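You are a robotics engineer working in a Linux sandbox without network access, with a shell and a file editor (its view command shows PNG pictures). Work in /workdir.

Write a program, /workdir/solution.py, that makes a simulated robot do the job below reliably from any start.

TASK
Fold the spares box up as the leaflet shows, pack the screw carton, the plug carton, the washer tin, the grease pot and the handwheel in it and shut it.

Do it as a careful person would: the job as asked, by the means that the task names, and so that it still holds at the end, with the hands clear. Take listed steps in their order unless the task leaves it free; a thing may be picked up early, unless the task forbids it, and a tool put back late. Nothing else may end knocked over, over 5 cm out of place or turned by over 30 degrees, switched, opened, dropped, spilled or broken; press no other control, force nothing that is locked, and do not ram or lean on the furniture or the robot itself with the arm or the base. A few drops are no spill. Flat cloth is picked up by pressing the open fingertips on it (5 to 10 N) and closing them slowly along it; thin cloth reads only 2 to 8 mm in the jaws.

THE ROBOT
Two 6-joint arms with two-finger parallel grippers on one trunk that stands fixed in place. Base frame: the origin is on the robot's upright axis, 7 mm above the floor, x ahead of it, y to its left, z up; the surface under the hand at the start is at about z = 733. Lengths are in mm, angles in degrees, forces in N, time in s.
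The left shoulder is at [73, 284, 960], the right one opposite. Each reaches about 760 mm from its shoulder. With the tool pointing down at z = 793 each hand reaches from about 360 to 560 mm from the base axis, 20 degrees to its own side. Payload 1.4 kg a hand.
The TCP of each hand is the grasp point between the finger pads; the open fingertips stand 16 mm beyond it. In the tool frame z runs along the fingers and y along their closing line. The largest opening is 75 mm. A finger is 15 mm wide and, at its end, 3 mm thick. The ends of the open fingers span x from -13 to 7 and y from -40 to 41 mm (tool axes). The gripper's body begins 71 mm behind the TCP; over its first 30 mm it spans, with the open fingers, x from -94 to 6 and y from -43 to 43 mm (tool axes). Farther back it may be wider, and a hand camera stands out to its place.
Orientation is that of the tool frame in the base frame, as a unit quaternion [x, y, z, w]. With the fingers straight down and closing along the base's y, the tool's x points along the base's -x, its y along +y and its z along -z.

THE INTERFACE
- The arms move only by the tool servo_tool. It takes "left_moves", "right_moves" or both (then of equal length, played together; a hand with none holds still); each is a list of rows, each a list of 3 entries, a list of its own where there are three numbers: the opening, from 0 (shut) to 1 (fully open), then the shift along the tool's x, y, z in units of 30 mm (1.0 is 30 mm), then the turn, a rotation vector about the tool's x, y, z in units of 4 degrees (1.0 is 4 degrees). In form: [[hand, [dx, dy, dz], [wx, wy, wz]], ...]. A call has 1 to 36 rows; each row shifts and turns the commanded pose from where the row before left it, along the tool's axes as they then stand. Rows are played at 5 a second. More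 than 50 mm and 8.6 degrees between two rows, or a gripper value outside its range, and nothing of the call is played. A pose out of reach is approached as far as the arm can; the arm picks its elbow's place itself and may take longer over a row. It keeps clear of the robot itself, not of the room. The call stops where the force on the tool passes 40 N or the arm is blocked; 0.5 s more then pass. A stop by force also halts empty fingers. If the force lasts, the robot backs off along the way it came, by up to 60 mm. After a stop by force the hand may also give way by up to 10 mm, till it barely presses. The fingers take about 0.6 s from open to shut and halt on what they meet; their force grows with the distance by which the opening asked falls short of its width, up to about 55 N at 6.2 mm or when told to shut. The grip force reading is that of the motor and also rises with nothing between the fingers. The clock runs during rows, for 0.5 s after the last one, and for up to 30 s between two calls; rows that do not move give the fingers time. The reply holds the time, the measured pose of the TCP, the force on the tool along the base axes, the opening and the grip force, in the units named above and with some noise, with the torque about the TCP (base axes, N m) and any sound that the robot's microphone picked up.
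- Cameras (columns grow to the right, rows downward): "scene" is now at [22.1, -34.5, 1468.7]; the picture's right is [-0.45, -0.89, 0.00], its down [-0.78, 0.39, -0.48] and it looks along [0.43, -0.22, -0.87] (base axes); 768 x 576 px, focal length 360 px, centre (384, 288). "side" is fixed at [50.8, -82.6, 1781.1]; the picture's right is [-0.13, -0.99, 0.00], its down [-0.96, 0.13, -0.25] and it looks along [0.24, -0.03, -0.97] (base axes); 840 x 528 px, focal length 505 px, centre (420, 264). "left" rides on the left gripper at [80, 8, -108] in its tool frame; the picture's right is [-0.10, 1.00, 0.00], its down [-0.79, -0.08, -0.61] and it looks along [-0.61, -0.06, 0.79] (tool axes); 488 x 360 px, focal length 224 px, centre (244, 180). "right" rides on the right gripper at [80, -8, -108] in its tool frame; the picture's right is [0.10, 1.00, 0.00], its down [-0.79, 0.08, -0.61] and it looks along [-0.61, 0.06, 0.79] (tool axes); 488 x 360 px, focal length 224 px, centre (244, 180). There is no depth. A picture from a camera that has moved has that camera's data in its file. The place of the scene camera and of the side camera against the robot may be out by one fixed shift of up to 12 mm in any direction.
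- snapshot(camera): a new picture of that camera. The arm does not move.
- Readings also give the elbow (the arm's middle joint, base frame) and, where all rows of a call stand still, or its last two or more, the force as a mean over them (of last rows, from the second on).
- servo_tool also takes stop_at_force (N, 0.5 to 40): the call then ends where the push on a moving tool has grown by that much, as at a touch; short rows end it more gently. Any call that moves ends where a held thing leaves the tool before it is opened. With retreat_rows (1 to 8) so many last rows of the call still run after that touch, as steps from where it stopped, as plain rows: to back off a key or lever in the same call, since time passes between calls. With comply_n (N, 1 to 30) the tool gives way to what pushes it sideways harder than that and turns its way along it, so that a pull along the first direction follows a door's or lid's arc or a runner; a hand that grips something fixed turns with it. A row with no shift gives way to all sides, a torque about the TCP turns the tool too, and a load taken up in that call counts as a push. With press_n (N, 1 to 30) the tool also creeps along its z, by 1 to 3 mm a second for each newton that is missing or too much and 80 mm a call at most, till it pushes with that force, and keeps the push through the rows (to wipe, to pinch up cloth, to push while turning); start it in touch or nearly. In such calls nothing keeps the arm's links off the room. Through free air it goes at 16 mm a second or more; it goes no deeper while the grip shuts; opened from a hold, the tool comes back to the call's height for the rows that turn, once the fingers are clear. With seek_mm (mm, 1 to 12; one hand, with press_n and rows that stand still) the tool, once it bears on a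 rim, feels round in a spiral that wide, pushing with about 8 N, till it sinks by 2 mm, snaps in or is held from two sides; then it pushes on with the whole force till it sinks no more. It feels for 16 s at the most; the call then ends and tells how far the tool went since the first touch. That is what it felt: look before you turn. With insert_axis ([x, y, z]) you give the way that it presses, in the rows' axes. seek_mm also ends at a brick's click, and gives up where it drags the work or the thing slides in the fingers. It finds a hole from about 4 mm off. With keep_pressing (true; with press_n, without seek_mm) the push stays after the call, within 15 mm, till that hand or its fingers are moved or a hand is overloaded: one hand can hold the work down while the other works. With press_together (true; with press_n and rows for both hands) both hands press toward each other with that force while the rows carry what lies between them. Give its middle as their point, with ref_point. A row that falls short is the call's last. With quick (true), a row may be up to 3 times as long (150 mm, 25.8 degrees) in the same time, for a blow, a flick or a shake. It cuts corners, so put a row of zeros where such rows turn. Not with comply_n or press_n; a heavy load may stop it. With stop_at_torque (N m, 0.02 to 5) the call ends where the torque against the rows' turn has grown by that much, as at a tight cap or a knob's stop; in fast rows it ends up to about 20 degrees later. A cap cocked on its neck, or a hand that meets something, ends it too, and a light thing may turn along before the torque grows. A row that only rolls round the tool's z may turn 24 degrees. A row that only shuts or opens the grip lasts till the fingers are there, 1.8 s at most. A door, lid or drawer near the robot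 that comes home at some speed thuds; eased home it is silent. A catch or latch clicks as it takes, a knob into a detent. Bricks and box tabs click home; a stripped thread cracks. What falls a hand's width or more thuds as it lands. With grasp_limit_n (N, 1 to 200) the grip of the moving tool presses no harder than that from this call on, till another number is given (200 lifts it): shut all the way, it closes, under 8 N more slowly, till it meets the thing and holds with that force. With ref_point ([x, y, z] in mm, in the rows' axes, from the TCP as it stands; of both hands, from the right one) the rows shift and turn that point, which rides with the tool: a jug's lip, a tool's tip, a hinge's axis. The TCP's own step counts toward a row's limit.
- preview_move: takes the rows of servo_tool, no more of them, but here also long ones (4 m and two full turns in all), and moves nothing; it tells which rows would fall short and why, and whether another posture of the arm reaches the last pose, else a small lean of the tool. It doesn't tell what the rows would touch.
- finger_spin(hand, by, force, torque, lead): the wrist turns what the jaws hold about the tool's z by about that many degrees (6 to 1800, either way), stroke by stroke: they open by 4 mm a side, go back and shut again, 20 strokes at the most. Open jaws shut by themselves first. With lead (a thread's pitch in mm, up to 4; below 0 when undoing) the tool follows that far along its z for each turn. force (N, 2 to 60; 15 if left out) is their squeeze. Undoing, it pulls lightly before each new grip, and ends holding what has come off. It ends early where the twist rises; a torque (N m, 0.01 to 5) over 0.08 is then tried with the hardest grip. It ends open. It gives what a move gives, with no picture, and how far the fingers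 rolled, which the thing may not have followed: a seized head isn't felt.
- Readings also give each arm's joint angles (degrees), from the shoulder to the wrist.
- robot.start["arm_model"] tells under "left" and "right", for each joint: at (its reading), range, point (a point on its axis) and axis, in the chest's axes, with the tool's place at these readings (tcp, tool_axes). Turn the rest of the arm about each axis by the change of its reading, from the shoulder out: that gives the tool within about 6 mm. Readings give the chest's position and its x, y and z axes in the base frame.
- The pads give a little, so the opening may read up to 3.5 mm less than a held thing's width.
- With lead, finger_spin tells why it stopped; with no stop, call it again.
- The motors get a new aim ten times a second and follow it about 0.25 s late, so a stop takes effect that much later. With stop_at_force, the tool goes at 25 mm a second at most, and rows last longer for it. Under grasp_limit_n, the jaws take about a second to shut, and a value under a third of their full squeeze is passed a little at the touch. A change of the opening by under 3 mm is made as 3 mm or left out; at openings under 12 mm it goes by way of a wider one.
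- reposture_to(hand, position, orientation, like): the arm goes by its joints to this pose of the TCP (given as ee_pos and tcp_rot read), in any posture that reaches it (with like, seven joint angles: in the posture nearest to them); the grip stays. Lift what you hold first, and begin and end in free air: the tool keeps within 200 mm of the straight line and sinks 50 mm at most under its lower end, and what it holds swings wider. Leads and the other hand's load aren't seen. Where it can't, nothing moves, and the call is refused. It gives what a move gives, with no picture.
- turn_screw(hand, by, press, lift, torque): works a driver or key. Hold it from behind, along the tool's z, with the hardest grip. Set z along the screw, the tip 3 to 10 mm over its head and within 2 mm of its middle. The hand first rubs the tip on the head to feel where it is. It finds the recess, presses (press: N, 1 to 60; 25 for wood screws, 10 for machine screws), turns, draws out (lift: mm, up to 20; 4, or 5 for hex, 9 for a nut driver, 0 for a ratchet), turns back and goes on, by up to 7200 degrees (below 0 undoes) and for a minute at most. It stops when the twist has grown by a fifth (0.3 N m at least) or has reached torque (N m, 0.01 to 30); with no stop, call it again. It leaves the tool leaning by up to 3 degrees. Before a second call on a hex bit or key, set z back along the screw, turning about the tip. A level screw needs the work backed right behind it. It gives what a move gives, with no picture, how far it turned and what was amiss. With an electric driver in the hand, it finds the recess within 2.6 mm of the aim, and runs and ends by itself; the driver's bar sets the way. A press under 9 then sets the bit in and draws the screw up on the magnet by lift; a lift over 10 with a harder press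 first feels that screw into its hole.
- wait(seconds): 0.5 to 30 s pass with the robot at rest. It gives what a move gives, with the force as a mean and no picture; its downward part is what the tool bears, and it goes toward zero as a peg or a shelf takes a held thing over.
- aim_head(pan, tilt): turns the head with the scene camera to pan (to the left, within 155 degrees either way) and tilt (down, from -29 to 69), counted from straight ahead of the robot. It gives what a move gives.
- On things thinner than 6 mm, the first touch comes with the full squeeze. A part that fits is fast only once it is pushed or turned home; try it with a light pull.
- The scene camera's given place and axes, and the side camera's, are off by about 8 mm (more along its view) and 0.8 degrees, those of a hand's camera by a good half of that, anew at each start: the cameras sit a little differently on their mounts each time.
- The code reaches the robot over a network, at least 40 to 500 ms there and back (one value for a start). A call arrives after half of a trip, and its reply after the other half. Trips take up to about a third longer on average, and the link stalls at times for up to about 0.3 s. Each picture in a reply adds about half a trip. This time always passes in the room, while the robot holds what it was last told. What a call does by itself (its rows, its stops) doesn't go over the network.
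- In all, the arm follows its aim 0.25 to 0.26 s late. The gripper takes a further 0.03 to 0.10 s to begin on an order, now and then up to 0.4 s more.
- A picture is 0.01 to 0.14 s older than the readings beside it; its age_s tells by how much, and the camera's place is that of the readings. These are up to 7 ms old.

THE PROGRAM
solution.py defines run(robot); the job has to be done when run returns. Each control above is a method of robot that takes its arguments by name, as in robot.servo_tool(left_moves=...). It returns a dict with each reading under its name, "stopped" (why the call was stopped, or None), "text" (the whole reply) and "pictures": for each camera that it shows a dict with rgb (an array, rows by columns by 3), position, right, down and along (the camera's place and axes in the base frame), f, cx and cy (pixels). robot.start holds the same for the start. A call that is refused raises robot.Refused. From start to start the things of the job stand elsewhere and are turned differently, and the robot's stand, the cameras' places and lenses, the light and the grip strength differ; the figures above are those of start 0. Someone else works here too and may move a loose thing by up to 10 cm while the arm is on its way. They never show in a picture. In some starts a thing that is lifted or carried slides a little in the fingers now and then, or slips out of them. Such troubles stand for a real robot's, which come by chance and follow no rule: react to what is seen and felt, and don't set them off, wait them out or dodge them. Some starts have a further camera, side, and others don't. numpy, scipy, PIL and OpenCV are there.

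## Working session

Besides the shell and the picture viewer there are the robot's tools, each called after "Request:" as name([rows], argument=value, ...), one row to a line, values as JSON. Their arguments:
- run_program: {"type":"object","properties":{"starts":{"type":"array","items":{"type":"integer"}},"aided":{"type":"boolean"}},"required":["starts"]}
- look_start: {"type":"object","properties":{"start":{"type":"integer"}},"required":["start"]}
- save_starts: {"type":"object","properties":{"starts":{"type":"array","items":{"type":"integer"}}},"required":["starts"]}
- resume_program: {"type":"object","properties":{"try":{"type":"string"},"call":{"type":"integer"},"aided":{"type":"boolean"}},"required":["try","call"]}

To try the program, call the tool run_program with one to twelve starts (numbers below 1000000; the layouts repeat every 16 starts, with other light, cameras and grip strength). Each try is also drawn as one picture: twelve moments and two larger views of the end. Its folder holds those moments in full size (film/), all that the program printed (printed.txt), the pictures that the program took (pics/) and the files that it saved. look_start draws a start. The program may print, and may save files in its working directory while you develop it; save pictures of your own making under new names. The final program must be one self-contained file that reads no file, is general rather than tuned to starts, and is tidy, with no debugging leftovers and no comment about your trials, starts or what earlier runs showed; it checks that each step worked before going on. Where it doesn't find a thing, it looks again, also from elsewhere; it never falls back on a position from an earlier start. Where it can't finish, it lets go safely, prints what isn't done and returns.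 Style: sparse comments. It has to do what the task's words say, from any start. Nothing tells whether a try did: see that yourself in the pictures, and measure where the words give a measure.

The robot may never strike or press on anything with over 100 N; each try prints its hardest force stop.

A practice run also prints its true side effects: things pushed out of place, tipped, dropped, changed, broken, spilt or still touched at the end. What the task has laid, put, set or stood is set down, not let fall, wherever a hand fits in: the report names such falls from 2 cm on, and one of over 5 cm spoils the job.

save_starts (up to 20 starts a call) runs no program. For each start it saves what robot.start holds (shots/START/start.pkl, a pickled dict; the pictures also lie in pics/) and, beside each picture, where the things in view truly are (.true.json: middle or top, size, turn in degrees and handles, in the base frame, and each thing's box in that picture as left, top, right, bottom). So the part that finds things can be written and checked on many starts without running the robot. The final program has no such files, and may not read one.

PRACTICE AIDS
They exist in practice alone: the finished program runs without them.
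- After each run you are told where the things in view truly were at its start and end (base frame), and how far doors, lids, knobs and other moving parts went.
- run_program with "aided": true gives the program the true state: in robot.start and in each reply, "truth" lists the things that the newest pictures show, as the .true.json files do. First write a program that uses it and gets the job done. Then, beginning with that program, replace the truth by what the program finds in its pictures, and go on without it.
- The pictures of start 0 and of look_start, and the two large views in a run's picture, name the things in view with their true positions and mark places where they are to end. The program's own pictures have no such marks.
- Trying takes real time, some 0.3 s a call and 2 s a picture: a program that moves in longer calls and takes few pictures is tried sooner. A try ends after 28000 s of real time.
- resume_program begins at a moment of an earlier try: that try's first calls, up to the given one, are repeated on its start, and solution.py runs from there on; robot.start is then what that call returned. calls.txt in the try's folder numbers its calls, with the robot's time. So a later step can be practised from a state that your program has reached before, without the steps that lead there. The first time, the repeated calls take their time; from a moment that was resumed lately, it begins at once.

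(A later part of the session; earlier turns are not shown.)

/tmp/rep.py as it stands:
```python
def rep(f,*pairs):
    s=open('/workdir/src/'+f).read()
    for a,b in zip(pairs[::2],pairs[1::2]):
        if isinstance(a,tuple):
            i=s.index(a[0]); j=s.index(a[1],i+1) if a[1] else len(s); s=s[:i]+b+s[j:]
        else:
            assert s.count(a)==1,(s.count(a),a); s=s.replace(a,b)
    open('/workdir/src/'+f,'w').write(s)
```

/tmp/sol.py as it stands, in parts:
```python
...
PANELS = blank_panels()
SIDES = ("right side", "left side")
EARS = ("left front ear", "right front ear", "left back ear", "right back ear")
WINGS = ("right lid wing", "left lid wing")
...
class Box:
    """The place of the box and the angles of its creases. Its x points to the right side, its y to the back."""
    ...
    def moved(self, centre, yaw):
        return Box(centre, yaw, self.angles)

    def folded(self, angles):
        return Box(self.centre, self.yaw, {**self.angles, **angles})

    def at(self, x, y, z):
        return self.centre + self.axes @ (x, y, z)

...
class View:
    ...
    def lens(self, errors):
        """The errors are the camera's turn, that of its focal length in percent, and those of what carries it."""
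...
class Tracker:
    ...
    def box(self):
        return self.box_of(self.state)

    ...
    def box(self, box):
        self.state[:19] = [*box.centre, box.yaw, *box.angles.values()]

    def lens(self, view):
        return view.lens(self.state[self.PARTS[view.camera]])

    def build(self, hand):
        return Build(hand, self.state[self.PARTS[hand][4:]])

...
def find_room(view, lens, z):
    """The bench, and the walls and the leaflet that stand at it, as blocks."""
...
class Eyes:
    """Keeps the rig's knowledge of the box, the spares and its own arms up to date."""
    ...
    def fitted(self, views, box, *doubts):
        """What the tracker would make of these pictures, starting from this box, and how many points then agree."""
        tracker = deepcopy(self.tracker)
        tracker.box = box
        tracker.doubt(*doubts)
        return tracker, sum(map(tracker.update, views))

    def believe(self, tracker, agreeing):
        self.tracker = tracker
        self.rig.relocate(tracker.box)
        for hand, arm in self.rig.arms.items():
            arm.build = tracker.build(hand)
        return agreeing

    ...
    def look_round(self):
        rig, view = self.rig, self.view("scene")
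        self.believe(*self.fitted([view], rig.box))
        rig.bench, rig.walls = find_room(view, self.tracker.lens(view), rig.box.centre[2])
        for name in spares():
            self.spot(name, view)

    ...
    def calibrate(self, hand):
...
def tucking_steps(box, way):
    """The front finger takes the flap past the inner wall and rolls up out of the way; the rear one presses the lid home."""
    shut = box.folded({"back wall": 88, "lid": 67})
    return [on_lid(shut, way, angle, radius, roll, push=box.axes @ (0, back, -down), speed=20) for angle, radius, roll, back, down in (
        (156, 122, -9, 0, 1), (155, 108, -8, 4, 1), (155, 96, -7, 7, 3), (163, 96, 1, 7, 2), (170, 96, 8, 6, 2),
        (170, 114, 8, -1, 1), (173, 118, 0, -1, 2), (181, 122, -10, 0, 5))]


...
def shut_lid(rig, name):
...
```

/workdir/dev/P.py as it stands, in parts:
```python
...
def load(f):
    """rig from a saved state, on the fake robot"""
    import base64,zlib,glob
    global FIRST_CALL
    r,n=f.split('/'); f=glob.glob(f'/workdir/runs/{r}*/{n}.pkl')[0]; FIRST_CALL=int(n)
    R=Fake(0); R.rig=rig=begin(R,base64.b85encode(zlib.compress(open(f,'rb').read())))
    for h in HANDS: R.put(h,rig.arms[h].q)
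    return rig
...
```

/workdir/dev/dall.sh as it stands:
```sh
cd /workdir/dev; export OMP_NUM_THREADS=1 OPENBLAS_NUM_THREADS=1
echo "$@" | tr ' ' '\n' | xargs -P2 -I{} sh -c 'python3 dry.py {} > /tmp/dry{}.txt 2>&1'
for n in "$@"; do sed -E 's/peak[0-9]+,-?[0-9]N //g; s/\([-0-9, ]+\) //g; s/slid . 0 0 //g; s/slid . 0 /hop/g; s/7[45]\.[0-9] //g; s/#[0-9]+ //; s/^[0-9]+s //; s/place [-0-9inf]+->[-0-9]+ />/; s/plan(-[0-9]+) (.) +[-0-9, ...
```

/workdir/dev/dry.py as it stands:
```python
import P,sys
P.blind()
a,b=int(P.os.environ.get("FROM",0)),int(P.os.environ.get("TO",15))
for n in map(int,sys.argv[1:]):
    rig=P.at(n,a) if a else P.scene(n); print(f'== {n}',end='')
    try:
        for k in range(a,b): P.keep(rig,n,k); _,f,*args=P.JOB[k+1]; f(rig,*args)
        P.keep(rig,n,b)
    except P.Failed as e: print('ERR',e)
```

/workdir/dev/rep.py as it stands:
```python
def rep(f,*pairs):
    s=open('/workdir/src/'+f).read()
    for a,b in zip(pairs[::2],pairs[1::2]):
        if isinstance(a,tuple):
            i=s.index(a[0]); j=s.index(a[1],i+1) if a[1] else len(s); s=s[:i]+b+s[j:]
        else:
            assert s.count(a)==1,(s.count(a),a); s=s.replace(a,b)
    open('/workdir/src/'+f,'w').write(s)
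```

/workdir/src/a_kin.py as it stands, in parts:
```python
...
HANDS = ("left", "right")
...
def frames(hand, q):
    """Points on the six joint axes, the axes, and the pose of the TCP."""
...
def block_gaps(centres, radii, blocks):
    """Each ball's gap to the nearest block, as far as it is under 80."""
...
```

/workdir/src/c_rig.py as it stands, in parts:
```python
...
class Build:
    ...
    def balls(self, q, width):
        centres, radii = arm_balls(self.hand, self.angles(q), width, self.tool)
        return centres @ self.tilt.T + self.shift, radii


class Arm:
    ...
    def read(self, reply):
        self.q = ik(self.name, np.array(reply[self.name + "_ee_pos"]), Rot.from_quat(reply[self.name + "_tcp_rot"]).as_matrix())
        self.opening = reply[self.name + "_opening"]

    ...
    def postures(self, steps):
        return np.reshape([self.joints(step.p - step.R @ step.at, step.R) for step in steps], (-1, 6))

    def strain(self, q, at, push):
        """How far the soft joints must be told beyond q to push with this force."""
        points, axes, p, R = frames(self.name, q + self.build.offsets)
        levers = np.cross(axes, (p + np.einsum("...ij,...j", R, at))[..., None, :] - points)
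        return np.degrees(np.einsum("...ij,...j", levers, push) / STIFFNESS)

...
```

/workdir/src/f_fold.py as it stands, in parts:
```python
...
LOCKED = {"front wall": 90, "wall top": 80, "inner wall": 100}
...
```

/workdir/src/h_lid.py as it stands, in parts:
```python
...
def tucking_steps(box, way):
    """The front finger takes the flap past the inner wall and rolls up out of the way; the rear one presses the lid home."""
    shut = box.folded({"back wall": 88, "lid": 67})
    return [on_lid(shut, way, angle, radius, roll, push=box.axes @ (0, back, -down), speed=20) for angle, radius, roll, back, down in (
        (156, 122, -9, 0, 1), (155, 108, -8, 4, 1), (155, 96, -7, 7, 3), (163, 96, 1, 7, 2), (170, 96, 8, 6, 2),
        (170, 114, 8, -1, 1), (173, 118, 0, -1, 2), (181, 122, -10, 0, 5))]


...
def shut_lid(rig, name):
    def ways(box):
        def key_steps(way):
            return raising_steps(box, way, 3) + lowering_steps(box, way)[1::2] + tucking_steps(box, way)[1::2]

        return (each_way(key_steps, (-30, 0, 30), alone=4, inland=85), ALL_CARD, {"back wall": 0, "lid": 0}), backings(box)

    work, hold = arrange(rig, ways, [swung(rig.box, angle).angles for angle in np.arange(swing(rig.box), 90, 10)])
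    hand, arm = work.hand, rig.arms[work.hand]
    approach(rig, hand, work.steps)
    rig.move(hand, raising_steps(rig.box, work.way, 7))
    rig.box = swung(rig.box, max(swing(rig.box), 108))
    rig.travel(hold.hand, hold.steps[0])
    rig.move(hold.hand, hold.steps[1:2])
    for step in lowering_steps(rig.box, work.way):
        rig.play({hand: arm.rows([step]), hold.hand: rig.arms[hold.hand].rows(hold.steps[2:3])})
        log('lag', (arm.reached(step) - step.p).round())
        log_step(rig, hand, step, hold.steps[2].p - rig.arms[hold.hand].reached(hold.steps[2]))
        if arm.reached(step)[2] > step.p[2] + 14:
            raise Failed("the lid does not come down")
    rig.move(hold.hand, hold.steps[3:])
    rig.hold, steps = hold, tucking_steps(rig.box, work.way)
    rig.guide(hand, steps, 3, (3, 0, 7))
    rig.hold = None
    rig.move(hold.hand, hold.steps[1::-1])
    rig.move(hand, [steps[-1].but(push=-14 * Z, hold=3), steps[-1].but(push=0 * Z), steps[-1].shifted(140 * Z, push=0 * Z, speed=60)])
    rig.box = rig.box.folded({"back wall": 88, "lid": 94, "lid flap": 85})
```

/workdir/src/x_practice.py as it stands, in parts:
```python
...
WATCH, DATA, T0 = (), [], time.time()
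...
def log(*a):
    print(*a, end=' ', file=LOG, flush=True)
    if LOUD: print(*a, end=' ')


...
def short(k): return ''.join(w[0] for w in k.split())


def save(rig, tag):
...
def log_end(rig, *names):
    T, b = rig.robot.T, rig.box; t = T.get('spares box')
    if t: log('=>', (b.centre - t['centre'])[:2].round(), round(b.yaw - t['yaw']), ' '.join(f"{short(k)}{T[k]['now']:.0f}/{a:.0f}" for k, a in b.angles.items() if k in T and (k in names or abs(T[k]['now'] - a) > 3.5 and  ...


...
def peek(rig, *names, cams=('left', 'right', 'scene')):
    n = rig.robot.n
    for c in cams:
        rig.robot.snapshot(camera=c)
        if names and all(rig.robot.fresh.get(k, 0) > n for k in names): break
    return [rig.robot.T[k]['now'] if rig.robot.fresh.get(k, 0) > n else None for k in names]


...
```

```bash
cd /workdir/src; sed -n '474,604p' d_see.py; cat mk.sh
```

```text
        best = [tuple(shape[name] for name in names) for shape in (*shapes, box.angles)]
        for step in (2, 1, 1):
            best = [near for angles in sorted(set(best), key=score)[-5:] for near in product(*((a - step, a, a + step) for a in angles))]
        box = self.rig.box.moved(box.centre, box.yaw).folded(dict(zip(names, max(best, key=score))))
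        agreeing = self.believe(*fit(box, 1.5))
        log_gauge(self, names, views, box)
        misfits = [view.misfit(self.tracker.lens(view), self.rig.box) for view in views]
        log(*[] if agreeing > 30 and misfits[0] < 0.025 and max(misfits) < 0.1 else ['UNSURE', agreeing, np.round(misfits, 3) * 100])
        return agreeing > 30 and misfits[0] < 0.025 and max(misfits) < 0.1 and self.rig.inland(box.centre) > 0

    def inspect(self, shapes):
        """Gauges from three sides: with the arms out of the way, and then with each hand in turn."""
        rig = self.rig
        for _ in range(3):
            rig.park(*HANDS)
            views = [self.view("scene")]
            if "back wall" in shapes[0]:
                self.gauge(shapes, views)
            target = np.mean([rig.box.outline(name).mean(0) for name in shapes[0]], 0)
            for hand in HANDS:
                sights = unit(target - [self.tracker.lens(view).place for view in views])
                for option in sorted(self.lookouts([hand], [target]), key=lambda option: max(sights @ unit(target - option.steps[0].p)))[:3]:
                    with suppress(Failed):
                        rig.travel(hand, option.steps[0])
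                        views.append(self.view(hand))
                        break
                rig.park(hand)
            if self.gauge(shapes, views):
                return
        raise Failed("the box is not to be seen")

    def survey(self):
        rig, blank = self.rig, Box((400, 0, BENCH_HEIGHT), 0)
        for pan, tilt in ((-5, 62), (15, 66), (-25, 55)):
            rig.robot.aim_head(pan=pan, tilt=tilt)
            view = self.view("scene")
            rig.bench, rig.walls = find_room(view, self.tracker.lens(view), BENCH_HEIGHT)
            rig.park(*HANDS)
            tracker, agreeing = self.locate(self.view("scene"), blank)
            if agreeing > 60:
                break
        else:
            raise Failed("the flat box is not to be seen")
        self.believe(tracker, agreeing)
        self.look_round()
        for hand in HANDS:
            self.calibrate(hand)
        self.look_round()
        for name in spares().keys() - rig.spares.keys():
            self.search(name)

    def look_round(self):
        rig, view = self.rig, self.view("scene")
        self.believe(*self.fitted([view], rig.box))
        rig.bench, rig.walls = find_room(view, self.tracker.lens(view), rig.box.centre[2])
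        for name in spares():
            self.spot(name, view)

    def count(self, names):
        """Finds these spares again; one that isn't seen anywhere is taken to be hidden where it was."""
        self.rig.park(*HANDS)
        view = self.glance("scene")
        for name in names:
            with suppress(Failed):
                if not self.spot(name, view, 260):
                    self.search(name)

    def glance(self, camera):
        view = self.view(camera)
        self.believe(*self.fitted([view], self.rig.box, 1, 0.4))
        return view

    def spot(self, name, view, size=None):
        """Looks for a spare on a square round its last place, or on all of the bench."""
        rig = self.rig
        spare, z, lens = rig.spares.get(name) or spares()[name], rig.box.centre[2], self.tracker.lens(view)
        found = spare.find(view, lens, spare.foot if size else np.array([480, -80, z]), size or 760, rig.walls)
        if found:
            foot, spare.yaw = found
            if size and view.camera in HANDS and np.linalg.norm(foot - spare.foot) < 30:
                # A flat view tells little about the distance.
                sight = unit(foot - lens.place)
                ahead = unit(sight * (1, 1, 0))
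                foot = foot - ahead * (ahead @ (foot - spare.foot)) * np.interp(-sight[2], (0.62, 0.78), (0.9, 0))
            spare.packed, rig.spares[name] = rig.box.holds(foot), spare
            spare.foot = np.array([*foot[:2], z + CARD * spare.packed])
            log_spot(self, name, view)
        return bool(found)

    def search(self, name):
        rig = self.rig
        rig.park(*HANDS)
        last = [rig.spares[name].foot] if name in rig.spares else []
        if self.spot(name, self.glance("scene")):
            return
        for target in 2 * last + [rig.box.at(x, y, 0) for x, y in ((0, -300), (0, 0), (150, -450), (-100, -450), (180, -150), (-150, -150))]:
            for option in self.lookouts(HANDS, [target], 60)[:1]:
                with suppress(Failed):
                    rig.travel(option.hand, option.steps[0])
                    found = self.spot(name, self.glance(option.hand)) or self.spot(name, self.glance("scene"))
                    rig.park(option.hand)
                    if found:
                        return
        raise Failed(f"the {name} is not to be seen")

    def lookouts(self, hands, targets, count=150):
        """Free postures from which a hand's camera sees one of these points."""
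        rig, rng, options = self.rig, self.rng, []
        for hand, target, _ in product(hands, targets, range(count)):
            R = leaning(*rng.uniform(0, (360, 360, 38)))
            sight = R @ (-0.45, 0, 0.89)
            if sight[2] < -0.65:
                options.append(Option(hand, [Step(target - sight * rng.uniform(230, 330), R, OPEN, np.array(MOUNTS[hand][0]))]))
        return [option for option in rig.rate(options)
                if option.merit > -10 and rig.berth(option.balls) > 45 and rig.apart(option.hand, option.balls) > 12]

    def calibrate(self, hand):
        rig, arm = self.rig, self.rig.arms[hand]
        targets = [rig.box.at(x, y, 0) for x, y in ((-90, -120), (90, -120), (100, 100), (0, -100))]
        goals = arm.postures([option.steps[0] for option in self.lookouts([hand], targets)])
        visited, good = [], 0
        while good < 6:
            if len(visited) >= min(len(goals), 14):
                raise Failed(f"the {hand} camera does not find the box")
            novelty = np.linalg.norm(goals[:, None] - visited, axis=2).min(1) if visited else -np.abs(goals - goals.mean(0)).sum(1)
            visited.append(goals[novelty.argmax()])
            with suppress(Failed):
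                rig.go(hand, visited[-1], OPEN)
                good += self.believe(*self.fitted([self.view(hand)], rig.box)) > 25
        rig.park(hand)
        arm.doubt = 0.0
# usage: mk.sh 'body of main' [RUN_startS/CALL ...]
cd /workdir/src; cat a_kin.py b_box.py c_rig.py d_see.py e_plan.py f_fold.py g_pack.py h_lid.py i_run.py x_practice.py > ../solution.py
if [ -f "$1" ]; then cat $1 >> ../solution.py; else printf '\n\ndef main(rig):\n    global LOUD, WATCH; %s\n' "$1" >> ../solution.py; fi
shift
python3 -c "
import sys,zlib,base64,glob,os
S=[]
for a in sys.argv[1:]:
    r,n=a.split('/'); f=glob.glob(f'/workdir/runs/{r}/{n}.pkl')[0]
    t=[float(l.split()[1]) for l in open(os.path.dirname(f)+'/calls.txt') if l.split()[0]==n][0]
    S.append((t,int(n),a,base64.b85encode(zlib.compress(open(f,'rb').read()))))
ts=sorted(s[0] for s in S); assert all(b-a>4 for a,b in zip(ts,ts[1:])),ts
print('STATES =',S)" "$@" >> ../solution.py
python3 -m py_compile ../solution.py; rm -rf ../__pycache__
```

```bash
cd /workdir/src; cat > ../dev/rebuild.py <<'E'


def rebuild(self):
    rig=self.rig; T=rig.robot.T
    for h,a in rig.arms.items():
        p,R=frames(h,a.q)[2:]; a.read(rig.robot.reposture_to(hand=h, position=list(p), orientation=list(Rot.from_matrix(R).as_quat())))
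    view=self.view('scene'); t=T['spares box']
    A={**ANGLES,**{k:v['now'] for k,v in T.items() if k in PANELS and 'now' in v}}
    rig.box=Box([*t['centre'][:2],t['centre'][2]-1.5],t['yaw']).folded(A)
    rig.bench, rig.walls = find_room(view, self.tracker.lens(view), rig.box.centre[2])
    print(t['centre'],t['yaw'],{short(k):v['now'] for k,v in T.items() if 'now' in v},self.believe(*self.fitted([view],rig.box,12,2)))
    self.look_round()
    for hand in HANDS: self.calibrate(hand)
    self.look_round(); save(rig,'rebuilt')
Eyes.survey=rebuild
E
cat ../dev/rebuild.py - > /tmp/m.py <<'E'
ANGLES={**dict.fromkeys([*SIDES,*EARS,*WINGS],90),**LOCKED,'back wall':22,'lid':20,'lid flap':67}
stranding=lambda *a:0
def main(rig):
    global LOUD,WATCH
    LOUD=True; log(rig.robot.n); log_end(rig); WATCH=('back wall','lid',*WINGS,'lid flap')
    shut_lid(rig,'')
    log(peek(rig,*WATCH))
E
sh mk.sh /tmp/m.py; sed -n '1150,1153p' ../runs/156_start69/calls.txt
```

```text
1150 2453.8 s wait
1151 2454.0 s snapshot
1152 2458.4 s servo_tool
1153 2459.7 s wait
```

Request:
resume_program(try="156_start69", call=1151, aided=true)

```text
start 69: the program ran to its end; ended at 2652 s after 126 calls; force stops 1, the hardest at 45 N; side effects: none; picture: runs/157_start69/film.png
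truly, at the start (base frame, mm): spares box middle [350.0, 201.0, 745.0], turned 80.0 degrees; screw carton middle [690.0, -38.0, 755.0], turned 133.0 degrees; spares box inside top [348.0, 201.0, 747.0], turned 80.0 degrees; plug carton middle [627.0, -151.0, 755.0], turned -113.0 degrees; washer tin middle [636.0, 151.0, 754.0], turned 66.0 degrees; grease pot middle [564.0, -89.0, 756.0], turned 107.0 degrees; handwheel middle [475.0, -52.0, 756.0], turned 88.0 degrees; spares box back wall middle [236.0, 221.0, 745.0], turned to -0.0 degrees (shut 90.0, open 0.0); spares box front wall middle [464.0, 181.0, 745.0], turned to -0.0 degrees (shut 90.0, open 0.0); spares box right side middle [372.0, 325.0, 745.0], turned to 0.0 degrees (shut 90.0, open 0.0); spares box left side middle [328.0, 77.0, 745.0], turned to 0.0 degrees (shut 90.0, open 0.0); spares box wall top middle [492.0, 176.0, 745.0], turned to -0.0 degrees (shut 90.0, open 0.0); spares box right back ear middle [258.0, 345.0, 745.0], turned to 0.0 degrees (shut 90.0, open 0.0); spares box left back ear middle [214.0, 97.0, 745.0], turned to 0.0 degrees (shut 90.0, open 0.0); leaflet middle [520.0, 396.0, 891.0], turned -45.0 degrees; spares box right front ear middle [488.0, 304.0, 745.0], turned to -0.0 degrees (shut 90.0, open 0.0)
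truly, at the end (base frame, mm): spares box middle [563.0, -86.0, 745.0], turned 60.0 degrees; screw carton middle [560.0, -140.0, 758.0], turned -150.0 degrees; spares box inside top [561.0, -85.0, 747.0], turned 60.0 degrees; plug carton middle [607.0, -67.0, 758.0], turned -91.0 degrees; washer tin middle [501.0, -113.0, 757.0], turned 126.0 degrees; grease pot middle [565.0, -20.0, 759.0], turned 136.0 degrees; handwheel middle [515.0, -59.0, 759.0], turned 174.0 degrees; spares box back wall middle [482.0, -39.0, 770.0], turned to 87.5 degrees (shut 90.0, open 0.0); spares box right back ear middle [523.0, 23.0, 770.0], turned to 89.4 degrees (shut 90.0, open 0.0); spares box left back ear middle [449.0, -105.0, 770.0], turned to 89.6 degrees (shut 90.0, open 0.0); spares box lid middle [556.0, -82.0, 793.0], turned to 93.4 degrees (shut 90.0, open 0.0); spares box wall top middle [639.0, -130.0, 795.0], turned to 78.4 degrees (shut 90.0, open 0.0); spares box lid flap middle [632.0, -126.0, 771.0], turned to 86.3 degrees (shut 90.0, open 0.0); spares box inner wall middle [636.0, -128.0, 771.0], turned to 100.6 degrees (shut 90.0, open 0.0); spares box right lid wing middle [607.0, -1.0, 773.0], turned to 93.0 degrees (shut 90.0, open 0.0); spares box front wall middle [642.0, -132.0, 770.0], turned to 89.5 degrees (shut 90.0, open 0.0)
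truly, parts that move: spares box back wall turns from 90 (shut) to 0 (open) degrees: -0 at the start, -0.3 to 90.5 on the way, 87.5 at the end; spares box front wall turns from 90 (shut) to 0 (open) degrees: -0 at the start, -5.9 to 90.5 on the way, 89.5 at the end; spares box right side turns from 90 (shut) to 0 (open) degrees: 0 at the start, 0 to 148.4 on the way, 89.8 at the end; spares box left side turns from 90 (shut) to 0 (open) degrees: 0 at the start, 0 to 160 on the way, 88.6 at the end; spares box wall top turns from 90 (shut) to 0 (open) degrees: -0 at the start, -0.5 to 98.7 on the way, 78.4 at the end; spares box right back ear turns from 90 (shut) to 0 (open) degrees: 0 at the start, -34 to 158 on the way, 89.4 at the end; spares box left back ear turns from 90 (shut) to 0 (open) degrees: 0 at the start, -75.2 to 159.6 on the way, 89.6 at the end; spares box right front ear turns from 90 (shut) to 0 (open) degrees: -0 at the start, -34.1 to 156.6 on the way, 89.6 at the end
[559.0, -78.0, 745.0] 61.0 {'lf': 66.2, 'llw': 91.8, 'rlw': 94.2, 'lbe': 85.6, 'ls': 88.5, 'l': 13.1, 'bw': 13.5, 'lfe': 89.9} 172
50 => [-4. -0.] 1  plan-18 r (30, -1, -30) 0,139 lag [-6.  3.  2.] 
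 [81.9, 36.5, 94.2, 91.8, 66.2] off [ 1.  4. -3.] P [0. 0. 0.] [564.0, -81.0] lag [-3.  4.  4.] 
 [90.5, 38.9, 94.2, 91.8, 66.2] off [ 1.  4. -3.] P [0. 0. 0.] [564.0, -81.0] lag [-3.  4.  5.] 
 [90.5, 51.3, None, 91.8, 66.2] off [ 1.  4. -3.] P [0. 0. 0.] [564.0, -81.0] lag [-2.  4.  4.] 
 [90.5, 64.9, None, 91.8, 66.2] off [ 1.  4. -3.] P [0. 0. 0.] [564.0, -81.0] 
 [90.3, 65.1, None, 91.8, 66.2] off [0. 3. 2.] P [-0.  0. -0.] [566.0, -82.0] 
 [86.4, 65.7, None, 91.8, 98.8] off [-1. -7. -1.] P [ 1.  3. -2.] [566.0, -82.0] 
 [84.3, 69.5, None, 91.7, 107.7] off [-2.  0.  0.] P [ 1.  5. -4.] [566.0, -82.0] 
 [85.4, 75.2, None, 90.7, 108.0] off [-3.  2. -1.] P [ 1.  6. -3.] [565.0, -81.0] 
 [86.2, 80.9, None, 90.3, 107.8] off [-4.  6. -1.] P [-0.  7. -6.] [564.0, -81.0] 
 [86.4, 82.4, None, None, 103.8] off [-1. -2.  2.] P [-1.  0. -1.] [564.0, -81.0] 
 [90.5, 77.7, None, 90.3, 101.9] off [ 2. -8. -2.] P [ 1. -2. -5.] [564.0, -82.0] 
 [86.4, 81.9, None, 90.2, 98.5] off [  2. -24. -16.] P [  1.  -3. -12.] [564.0, -82.0] [87.5, 93.4, 93.0, None, 86.3]
```

```bash
cd /workdir/dev; python3 - <<'E'
from rep import rep
rep('h_lid.py','(170, 114, 8, -1, 1), (173, 118, 0, -1, 2), (181, 122, -10, 0, 5))]','(171, 114, 10, -1, 1), (176, 120, 13, -1, 2), (181, 122, 15, 0, 5))]')
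E
cat > shuttest.sh <<'F'
cat /workdir/dev/rebuild.py - > /tmp/m.py <<E
ANGLES={**dict.fromkeys([*SIDES,*EARS,*WINGS],90),**LOCKED,'back wall':22,'lid':20,'lid flap':67}
stranding=lambda *a:0
_ap=approach
def approach(rig,*a):
    _ap(rig,*a); rig.box=rig.box.moved(rig.box.at($1),rig.box.yaw)
def main(rig):
    global LOUD,WATCH
    LOUD=True; WATCH=('back wall','lid','left lid wing','lid flap')
    shut_lid(rig,'')
    log(peek(rig,*WATCH))
E
cd /workdir/src; sh mk.sh /tmp/m.py
F
sh shuttest.sh 0,6,0; grep -n "181, 122" ../src/old/*/h_lid.py | cut -c1-150
```

```text
../src/old/r105/h_lid.py:81:        (170, 114, 8, -1, 1), (173, 118, 0, -1, 2), (181, 122, -10, 0, 5))]
../src/old/r112/h_lid.py:66:        (170, 114, 8, -1, 1), (173, 118, 0, -1, 2), (181, 122, -10, 0, 5))]
../src/old/r121/h_lid.py:74:        (170, 114, 8, -1, 1), (173, 118, 0, -1, 2), (181, 122, -10, 0, 5))]
../src/old/r128/h_lid.py:74:        (170, 114, 8, -1, 1), (173, 118, 0, -1, 2), (181, 122, -10, 0, 5))]
../src/old/r133/h_lid.py:72:        (170, 114, 8, -1, 1), (173, 118, 0, -1, 2), (181, 122, -10, 0, 5))]
../src/old/r144/h_lid.py:72:        (170, 114, 8, -1, 1), (173, 118, 0, -1, 2), (181, 122, -10, 0, 5))]
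../src/old/r145/h_lid.py:72:        (170, 114, 8, -1, 1), (173, 118, 0, -1, 2), (181, 122, -10, 0, 5))]
../src/old/r151/h_lid.py:72:        (170, 114, 8, -1, 1), (173, 118, 0, -1, 2), (181, 122, -10, 0, 5))]
../src/old/r156/h_lid.py:72:        (170, 114, 8, -1, 1), (173, 118, 0, -1, 2), (181, 122, -10, 0, 5))]
```

Request:
resume_program(try="156_start69", call=1151, aided=true)

```text
start 69: the program ran to its end; ended at 2673 s after 123 calls; force stops 0; side effects: none; picture: runs/158_start69/film.png
truly, at the start (base frame, mm): spares box middle [350.0, 201.0, 745.0], turned 80.0 degrees; screw carton middle [690.0, -38.0, 755.0], turned 133.0 degrees; spares box inside top [348.0, 201.0, 747.0], turned 80.0 degrees; plug carton middle [627.0, -151.0, 755.0], turned -113.0 degrees; washer tin middle [636.0, 151.0, 754.0], turned 66.0 degrees; grease pot middle [564.0, -89.0, 756.0], turned 107.0 degrees; handwheel middle [475.0, -52.0, 756.0], turned 88.0 degrees; spares box back wall middle [236.0, 221.0, 745.0], turned to -0.0 degrees (shut 90.0, open 0.0); spares box front wall middle [464.0, 181.0, 745.0], turned to -0.0 degrees (shut 90.0, open 0.0); spares box right side middle [372.0, 325.0, 745.0], turned to 0.0 degrees (shut 90.0, open 0.0); spares box left side middle [328.0, 77.0, 745.0], turned to 0.0 degrees (shut 90.0, open 0.0); spares box wall top middle [492.0, 176.0, 745.0], turned to -0.0 degrees (shut 90.0, open 0.0); spares box right back ear middle [258.0, 345.0, 745.0], turned to 0.0 degrees (shut 90.0, open 0.0); spares box left back ear middle [214.0, 97.0, 745.0], turned to 0.0 degrees (shut 90.0, open 0.0); leaflet middle [520.0, 396.0, 891.0], turned -45.0 degrees; spares box right front ear middle [488.0,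 304.0, 745.0], turned to -0.0 degrees (shut 90.0, open 0.0)
truly, at the end (base frame, mm): spares box middle [521.0, -76.0, 745.0], turned 39.0 degrees; screw carton middle [500.0, -127.0, 758.0], turned -170.0 degrees; spares box inside top [520.0, -75.0, 747.0], turned 39.0 degrees; plug carton middle [570.0, -73.0, 758.0], turned -111.0 degrees; washer tin middle [455.0, -80.0, 757.0], turned 106.0 degrees; grease pot middle [547.0, -15.0, 759.0], turned 116.0 degrees; handwheel middle [487.0, -35.0, 759.0], turned 154.0 degrees; spares box lid middle [517.0, -71.0, 799.0], turned to 89.8 degrees (shut 90.0, open 0.0); spares box left lid wing middle [444.0, -136.0, 780.0], turned to 89.9 degrees (shut 90.0, open 0.0); spares box back wall middle [462.0, -5.0, 770.0], turned to 87.2 degrees (shut 90.0, open 0.0); spares box left side middle [443.0, -141.0, 770.0], turned to 88.8 degrees (shut 90.0, open 0.0); spares box wall top middle [578.0, -145.0, 795.0], turned to 82.4 degrees (shut 90.0, open 0.0); spares box lid flap middle [572.0, -138.0, 783.0], turned to 89.1 degrees (shut 90.0, open 0.0); spares box left front ear middle [521.0, -191.0, 770.0], turned to 89.6 degrees (shut 90.0, open 0.0); spares box inner wall middle [575.0, -142.0, 771.0], turned to 96.7 degrees (shut 90.0, open 0.0); spares box right back ear middle [522.0, 39.0, 770.0], turned to 89.4 degrees (shut 90.0, open 0.0)
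truly, parts that move: spares box back wall turns from 90 (shut) to 0 (open) degrees: -0 at the start, -0 to 90.5 on the way, 87.2 at the end; spares box front wall turns from 90 (shut) to 0 (open) degrees: -0 at the start, -0 to 89.6 on the way, 89.5 at the end; spares box right side turns from 90 (shut) to 0 (open) degrees: 0 at the start, 0 to 89.8 on the way, 89.8 at the end; spares box left side turns from 90 (shut) to 0 (open) degrees: 0 at the start, 0 to 88.8 on the way, 88.8 at the end; spares box wall top turns from 90 (shut) to 0 (open) degrees: -0 at the start, -0 to 82.4 on the way, 82.4 at the end; spares box right back ear turns from 90 (shut) to 0 (open) degrees: 0 at the start, 0 to 90 on the way, 89.4 at the end; spares box left back ear turns from 90 (shut) to 0 (open) degrees: 0 at the start, 0 to 90 on the way, 89.3 at the end; spares box right front ear turns from 90 (shut) to 0 (open) degrees: -0 at the start, -0 to 89.6 on the way, 89.6 at the end
[559.0, -78.0, 745.0] 61.0 {'lf': 66.2, 'llw': 91.8, 'rlw': 94.2, 'lbe': 85.6, 'ls': 88.5, 'l': 13.1, 'bw': 13.5, 'rbe': 88.8} 170
place -150->-10 520,-60,42 slid r 8 8 plan-10 r (0, -1, -20) 0,139 lag [-3.  6.  5.] 
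 [78.4, 37.1, 91.8, 66.2] off [-2.  1. -2.] P [0. 0. 0.] [530.0, -72.0] lag [-3.  5.  5.] 
 [90.5, 37.0, 91.8, 66.2] off [-2.  1. -2.] P [0. 0. 0.] [530.0, -72.0] lag [-3.  4.  2.] 
 [90.5, 51.6, 91.8, 66.2] off [-2.  1. -2.] P [0. 0. 0.] [530.0, -72.0] lag [-4.  3.  4.] 
 [90.5, 64.3, 91.8, 66.2] off [-2.  1. -2.] P [0. 0. 0.] [530.0, -72.0] 
 [90.3, 65.1, 91.8, 66.2] off [0. 3. 2.] P [-0.  0.  0.] [530.0, -72.0] 
 [87.3, 65.1, 91.8, 105.2] off [ 0. -4. -2.] P [ 0.  4. -4.] [530.0, -72.0] 
 [84.5, 70.4, 91.4, 106.9] off [-1.  4.  1.] P [-1.  7. -6.] [530.0, -71.0] 
 [85.6, 76.5, 90.4, 106.7] off [-2.  5. -0.] P [-2.  9. -5.] [529.0, -71.0] 
 [86.4, 82.2, 89.9, 106.6] off [-2.  8. -0.] P [-2.  8. -6.] [529.0, -71.0] 
 [86.8, 86.1, 89.9, 90.8] off [8. 2. 3.] P [-1. -0.  2.] [522.0, -76.0] 
 [86.7, 84.5, None, 91.2] off [ 1.  1. -6.] P [-1. -0. -6.] [522.0, -76.0] 
 [86.7, 84.7, None, 91.1] off [  0.   0. -14.] P [ -1.   1. -12.] [522.0, -76.0] [87.2, 89.8, 89.9, 89.1]
```

```bash
cd /workdir/dev; python3 - <<'E'
from rep import rep
rep('h_lid.py','(171, 114, 10, -1, 1), (176, 120, 13, -1, 2), (181, 122, 15, 0, 5))]','(170, 122, 8, -1, 1), (173, 150, 4, -1, 1), (181, 150, 0, 0, 5))]','push=-14 * Z, hold=3','push=-18 * Z, hold=3')
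E
sh shuttest.sh 0,6,0
```

```text
(no output)
```

Request:
resume_program(try="156_start69", call=1151, aided=true)

```text
start 69: the program ran to its end; ended at 2655 s after 116 calls; force stops 0; side effects: none; picture: runs/159_start69/film.png
truly, at the start (base frame, mm): spares box middle [350.0, 201.0, 745.0], turned 80.0 degrees; screw carton middle [690.0, -38.0, 755.0], turned 133.0 degrees; spares box inside top [348.0, 201.0, 747.0], turned 80.0 degrees; plug carton middle [627.0, -151.0, 755.0], turned -113.0 degrees; washer tin middle [636.0, 151.0, 754.0], turned 66.0 degrees; grease pot middle [564.0, -89.0, 756.0], turned 107.0 degrees; handwheel middle [475.0, -52.0, 756.0], turned 88.0 degrees; spares box back wall middle [236.0, 221.0, 745.0], turned to -0.0 degrees (shut 90.0, open 0.0); spares box front wall middle [464.0, 181.0, 745.0], turned to -0.0 degrees (shut 90.0, open 0.0); spares box right side middle [372.0, 325.0, 745.0], turned to 0.0 degrees (shut 90.0, open 0.0); spares box left side middle [328.0, 77.0, 745.0], turned to 0.0 degrees (shut 90.0, open 0.0); spares box wall top middle [492.0, 176.0, 745.0], turned to -0.0 degrees (shut 90.0, open 0.0); spares box right back ear middle [258.0, 345.0, 745.0], turned to 0.0 degrees (shut 90.0, open 0.0); spares box left back ear middle [214.0, 97.0, 745.0], turned to 0.0 degrees (shut 90.0, open 0.0); leaflet middle [520.0, 396.0, 891.0], turned -45.0 degrees; spares box right front ear middle [488.0, 304.0, 745.0], turned to -0.0 degrees (shut 90.0, open 0.0)
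truly, at the end (base frame, mm): spares box middle [563.0, -82.0, 745.0], turned 59.0 degrees; screw carton middle [559.0, -137.0, 758.0], turned -150.0 degrees; spares box inside top [561.0, -81.0, 747.0], turned 59.0 degrees; plug carton middle [607.0, -64.0, 758.0], turned -91.0 degrees; washer tin middle [501.0, -108.0, 757.0], turned 125.0 degrees; grease pot middle [566.0, -17.0, 759.0], turned 135.0 degrees; handwheel middle [516.0, -55.0, 759.0], turned 173.0 degrees; spares box left lid wing middle [509.0, -163.0, 772.0], turned to 89.8 degrees (shut 90.0, open 0.0); spares box left side middle [510.0, -169.0, 770.0], turned to 89.6 degrees (shut 90.0, open 0.0); spares box back wall middle [484.0, -34.0, 770.0], turned to 87.6 degrees (shut 90.0, open 0.0); spares box lid middle [557.0, -79.0, 791.0], turned to 94.6 degrees (shut 90.0, open 0.0); spares box left back ear middle [449.0, -100.0, 770.0], turned to 89.4 degrees (shut 90.0, open 0.0); spares box right back ear middle [525.0, 27.0, 770.0], turned to 89.4 degrees (shut 90.0, open 0.0); spares box wall top middle [639.0, -128.0, 795.0], turned to 78.4 degrees (shut 90.0, open 0.0); spares box inner wall middle [635.0, -126.0, 771.0], turned to 100.6 degrees (shut 90.0, open 0.0); spares box lid flap middle [631.0, -124.0, 767.0], turned to 85.1 degrees (shut 90.0, open 0.0)
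truly, parts that move: spares box back wall turns from 90 (shut) to 0 (open) degrees: -0 at the start, -0 to 90.5 on the way, 87.6 at the end; spares box front wall turns from 90 (shut) to 0 (open) degrees: -0 at the start, -0 to 89.6 on the way, 89.5 at the end; spares box right side turns from 90 (shut) to 0 (open) degrees: 0 at the start, 0 to 89.8 on the way, 89.8 at the end; spares box left side turns from 90 (shut) to 0 (open) degrees: 0 at the start, 0 to 89.6 on the way, 89.6 at the end; spares box wall top turns from 90 (shut) to 0 (open) degrees: -0 at the start, -0 to 78.4 on the way, 78.4 at the end; spares box right back ear turns from 90 (shut) to 0 (open) degrees: 0 at the start, 0 to 90 on the way, 89.4 at the end; spares box left back ear turns from 90 (shut) to 0 (open) degrees: 0 at the start, 0 to 90.5 on the way, 89.4 at the end; spares box right front ear turns from 90 (shut) to 0 (open) degrees: -0 at the start, -0 to 89.6 on the way, 89.6 at the end
[559.0, -78.0, 745.0] 61.0 {'lf': 66.2, 'llw': 91.8, 'rlw': 94.2, 'lbe': 85.6, 'ls': 88.5, 'l': 13.1, 'bw': 13.5, 'rbe': 88.8} 170
plan-18 r (30, -1, -30) -0,139 lag [-6.  4.  2.] 
 [79.8, 37.0, 91.8, 66.2] off [ 1.  2. -1.] P [0. 0. 0.] [565.0, -81.0] lag [-2.  3.  3.] 
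 [90.5, 37.9, 91.8, 66.2] off [ 1.  2. -1.] P [0. 0. 0.] [565.0, -81.0] lag [-3.  5.  5.] 
 [90.5, 49.8, 91.8, 66.2] off [ 1.  2. -1.] P [0. 0. 0.] [565.0, -81.0] lag [-1.  4.  5.] 
 [90.5, 63.5, 91.8, 66.2] off [ 1.  2. -1.] P [0. 0. 0.] [565.0, -81.0] 
 [90.3, 63.8, 91.8, 66.2] off [1. 3. 1.] P [-0.  0. -0.] [566.0, -81.0] 
 [85.3, 66.5, 91.8, 104.8] off [ 0. -4. -1.] P [ 0.  4. -3.] [566.0, -81.0] 
 [84.2, 69.1, 91.4, 107.5] off [-1.  4. -0.] P [-0.  7. -5.] [566.0, -82.0] 
 [85.4, 75.4, 90.3, 107.8] off [-2.  6. -0.] P [-1.  9. -5.] [564.0, -82.0] 
 [86.2, 81.2, 89.8, 107.8] off [-1.  9. -0.] P [-1.  9. -6.] [563.0, -82.0] 
 [86.6, 83.7, None, 91.2] off [ 2. -0.  5.] P [-1.  1.  0.] [563.0, -82.0] 
 [86.7, 84.9, None, 91.1] off [ 3. -2.  2.] P [-0. -0. -2.] [563.0, -82.0] 
 [87.5, 94.1, None, 85.7] off [-4.  8.  2.] P [ 1. -2. -0.] [563.0, -82.0] [87.6, 94.6, 89.8, 85.1]
```

```bash
cd /workdir/dev; sh shuttest.sh 3,-12,0; (sh dall.sh 0 1 2 3 4 5 6 7 8 9 10 11 12 13 14 15 > /tmp/dall.txt 2>&1 &)
```

```text
(no output)
```

Request:
resume_program(try="156_start69", call=1151, aided=true)

```text
start 69: the program ran to its end; ended at 2654 s after 117 calls; force stops 0; side effects: none; picture: runs/160_start69/film.png
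truly, at the start (base frame, mm): spares box middle [350.0, 201.0, 745.0], turned 80.0 degrees; screw carton middle [690.0, -38.0, 755.0], turned 133.0 degrees; spares box inside top [348.0, 201.0, 747.0], turned 80.0 degrees; plug carton middle [627.0, -151.0, 755.0], turned -113.0 degrees; washer tin middle [636.0, 151.0, 754.0], turned 66.0 degrees; grease pot middle [564.0, -89.0, 756.0], turned 107.0 degrees; handwheel middle [475.0, -52.0, 756.0], turned 88.0 degrees; spares box back wall middle [236.0, 221.0, 745.0], turned to -0.0 degrees (shut 90.0, open 0.0); spares box front wall middle [464.0, 181.0, 745.0], turned to -0.0 degrees (shut 90.0, open 0.0); spares box right side middle [372.0, 325.0, 745.0], turned to 0.0 degrees (shut 90.0, open 0.0); spares box left side middle [328.0, 77.0, 745.0], turned to 0.0 degrees (shut 90.0, open 0.0); spares box wall top middle [492.0, 176.0, 745.0], turned to -0.0 degrees (shut 90.0, open 0.0); spares box right back ear middle [258.0, 345.0, 745.0], turned to 0.0 degrees (shut 90.0, open 0.0); spares box left back ear middle [214.0, 97.0, 745.0], turned to 0.0 degrees (shut 90.0, open 0.0); leaflet middle [520.0, 396.0, 891.0], turned -45.0 degrees; spares box right front ear middle [488.0, 304.0, 745.0], turned to -0.0 degrees (shut 90.0, open 0.0)
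truly, at the end (base frame, mm): spares box middle [536.0, -76.0, 745.0], turned 50.0 degrees; screw carton middle [524.0, -130.0, 758.0], turned -159.0 degrees; spares box inside top [534.0, -74.0, 747.0], turned 50.0 degrees; plug carton middle [583.0, -65.0, 758.0], turned -100.0 degrees; washer tin middle [470.0, -94.0, 757.0], turned 117.0 degrees; grease pot middle [549.0, -11.0, 759.0], turned 127.0 degrees; handwheel middle [493.0, -43.0, 759.0], turned 164.0 degrees; spares box back wall middle [465.0, -16.0, 770.0], turned to 87.6 degrees (shut 90.0, open 0.0); spares box left front ear middle [557.0, -188.0, 770.0], turned to 89.6 degrees (shut 90.0, open 0.0); spares box left back ear middle [420.0, -76.0, 770.0], turned to 89.4 degrees (shut 90.0, open 0.0); spares box left lid wing middle [470.0, -147.0, 772.0], turned to 90.5 degrees (shut 90.0, open 0.0); spares box left side middle [470.0, -154.0, 770.0], turned to 89.7 degrees (shut 90.0, open 0.0); spares box wall top middle [604.0, -132.0, 795.0], turned to 79.3 degrees (shut 90.0, open 0.0); spares box right back ear middle [515.0, 38.0, 770.0], turned to 89.4 degrees (shut 90.0, open 0.0); spares box lid middle [530.0, -71.0, 791.0], turned to 94.6 degrees (shut 90.0, open 0.0); spares box inner wall middle [601.0, -130.0, 771.0], turned to 99.7 degrees (shut 90.0, open 0.0)
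truly, parts that move: spares box back wall turns from 90 (shut) to 0 (open) degrees: -0 at the start, -0 to 90.5 on the way, 87.6 at the end; spares box front wall turns from 90 (shut) to 0 (open) degrees: -0 at the start, -0 to 89.6 on the way, 89.5 at the end; spares box right side turns from 90 (shut) to 0 (open) degrees: 0 at the start, 0 to 89.8 on the way, 89.8 at the end; spares box left side turns from 90 (shut) to 0 (open) degrees: 0 at the start, 0 to 89.7 on the way, 89.7 at the end; spares box wall top turns from 90 (shut) to 0 (open) degrees: -0 at the start, -0 to 79.3 on the way, 79.3 at the end; spares box right back ear turns from 90 (shut) to 0 (open) degrees: 0 at the start, 0 to 90.1 on the way, 89.4 at the end; spares box left back ear turns from 90 (shut) to 0 (open) degrees: 0 at the start, 0 to 90.8 on the way, 89.4 at the end; spares box right front ear turns from 90 (shut) to 0 (open) degrees: -0 at the start, -0 to 89.6 on the way, 89.6 at the end
[559.0, -78.0, 745.0] 61.0 {'lf': 66.2, 'llw': 91.8, 'rlw': 94.2, 'lbe': 85.6, 'ls': 88.5, 'l': 13.1, 'bw': 13.5, 'rbe': 88.8} 170
plan-18 r (30, -1, -30) -0,139 lag [-5.  4.  1.] 
 [84.1, 34.3, 91.8, 66.2] off [ 0.  5. -4.] P [0. 0. 0.] [572.0, -84.0] lag [-4.  5.  3.] 
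 [90.5, 38.9, 91.8, 66.2] off [ 0.  5. -4.] P [0. 0. 0.] [572.0, -84.0] lag [-4.  4.  3.] 
 [90.5, 51.5, 91.8, 66.2] off [ 0.  5. -4.] P [0. 0. 0.] [572.0, -84.0] lag [-3.  4.  5.] 
 [90.5, 64.2, 91.8, 66.2] off [ 0.  5. -4.] P [0. 0. 0.] [572.0, -84.0] 
 [90.4, 63.8, 91.8, 66.2] off [-0.  1. -1.] P [-0.  0.  1.] [572.0, -84.0] 
 [83.8, 67.1, 91.8, 88.1] off [ -2. -10.  -2.] P [ 1.  2. -2.] [571.0, -84.0] 
 [84.5, 70.1, 91.3, 107.7] off [-3. -6.  2.] P [ 1.  4. -2.] [570.0, -83.0] 
 [85.4, 75.2, 90.7, 109.0] off [-6. -4. -1.] P [ 1.  4. -4.] [570.0, -82.0] 
 [86.3, 81.4, 90.5, 107.9] off [-7.  0.  0.] P [ 1.  4. -4.] [568.0, -82.0] 
 [86.9, 81.7, None, 91.8] off [-2.  2.  2.] P [ 1. -3.  5.] [569.0, -83.0] 
 [87.0, 87.2, None, 90.5] off [  8. -30.  14.] P [ 1. -4.  6.] [568.0, -83.0] 
 [87.6, 94.6, None, 85.2] off [5. 0. 7.] P [-0.  0. -3.] [568.0, -83.0] [87.6, 94.6, 90.5, None]
```

```bash
cd /workdir/dev; grep -n "^Q_LOW\|^Q_HIGH" ../src/a_kin.py; sed -n '/^def ik/,/^def frames/p' ../src/a_kin.py; python3 - <<'E'
exec(open('P.py').read())
rig=load('160_start69/50'); arm=rig.arms['right']
for d in (0,-12):
    box=rig.box.moved(rig.box.at(3,d,0),rig.box.yaw); st=tucking_steps(box,(30,-1,-30)); q=arm.postures(st)
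    print(q[4:].round()); c,r=arm.build.balls(q,75); print(block_gaps(c,r,rig.walls).min(1).round(), arm.strain(q[-1],st[-1].at,-18*Z))
E
```

```text
29:Q_LOW = np.array([-148.0, -88, 30, -88, 2, -118])
30:Q_HIGH = np.array([173.0, 118, 175, 88, 178, 118])
def ik(hand, p, R):
    """Joint angles for poses of the TCP; the elbow's is out of range where the arm is too short."""
    s = SIDE[hand]
    w = p - 166.2 * R[..., 2] - 44.0 * R[..., 0] - (60.0, 300.0 * s, 960.0)
    pan = np.arctan2(w[..., 1], w[..., 0])
    L = rot(Z, -np.degrees(pan)) @ R
    swing = np.arcsin(np.clip(L[..., 1, 2], -1, 1))
    dip = np.pi / 2 - np.arctan2(L[..., 0, 2], -L[..., 2, 2])
    roll = np.arctan2(L[..., 1, 0], L[..., 1, 1])
    r = np.hypot(w[..., 0], w[..., 1]) - 20.0 - 74.0 * np.cos(dip)
    h = w[..., 2] + 74.0 * np.sin(dip)
    upper, fore, kink = 264.0, np.hypot(245.0, 60.0), np.arctan2(60.0, 245.0)
    stretch = (r * r + h * h - upper ** 2 - fore ** 2) / (2 * upper * fore)
    bend = np.arccos(np.clip(stretch, -1, 1))
    q2 = np.arctan2(r, h) - np.arctan2(fore * np.sin(bend), upper + fore * np.cos(bend))
    q3 = bend + kink - np.maximum(stretch - 1, 0)
    return np.degrees(np.stack([-s * pan, q2, q3, dip - q2 - q3 + np.pi / 2, np.pi / 2 + s * swing, -s * roll], -1))


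def frames(hand, q):
[[ 15.  57.  55.  45.  65. -41.]
 [ 13.  65.  39.  54.  65. -43.]
 [ 12.  72.  24.  59.  67. -45.]
 [ 13.  64.  44.  44.  70. -46.]]
[80. 80. 80. 80. 80. 58. 41. 53.] [ 0.   6.8  3.7  4.   5.5 -1.7]
[[ 14.  60.  49.  48.  65. -42.]
 [ 12.  72.  25.  62.  65. -44.]
 [ 11.  77.  11.  68.  67. -46.]
 [ 12.  69.  35.  49.  70. -46.]]
[80. 80. 80. 80. 72. 45. 35. 41.] [ 0.   6.9  3.7  3.9  5.5 -1.7]
```

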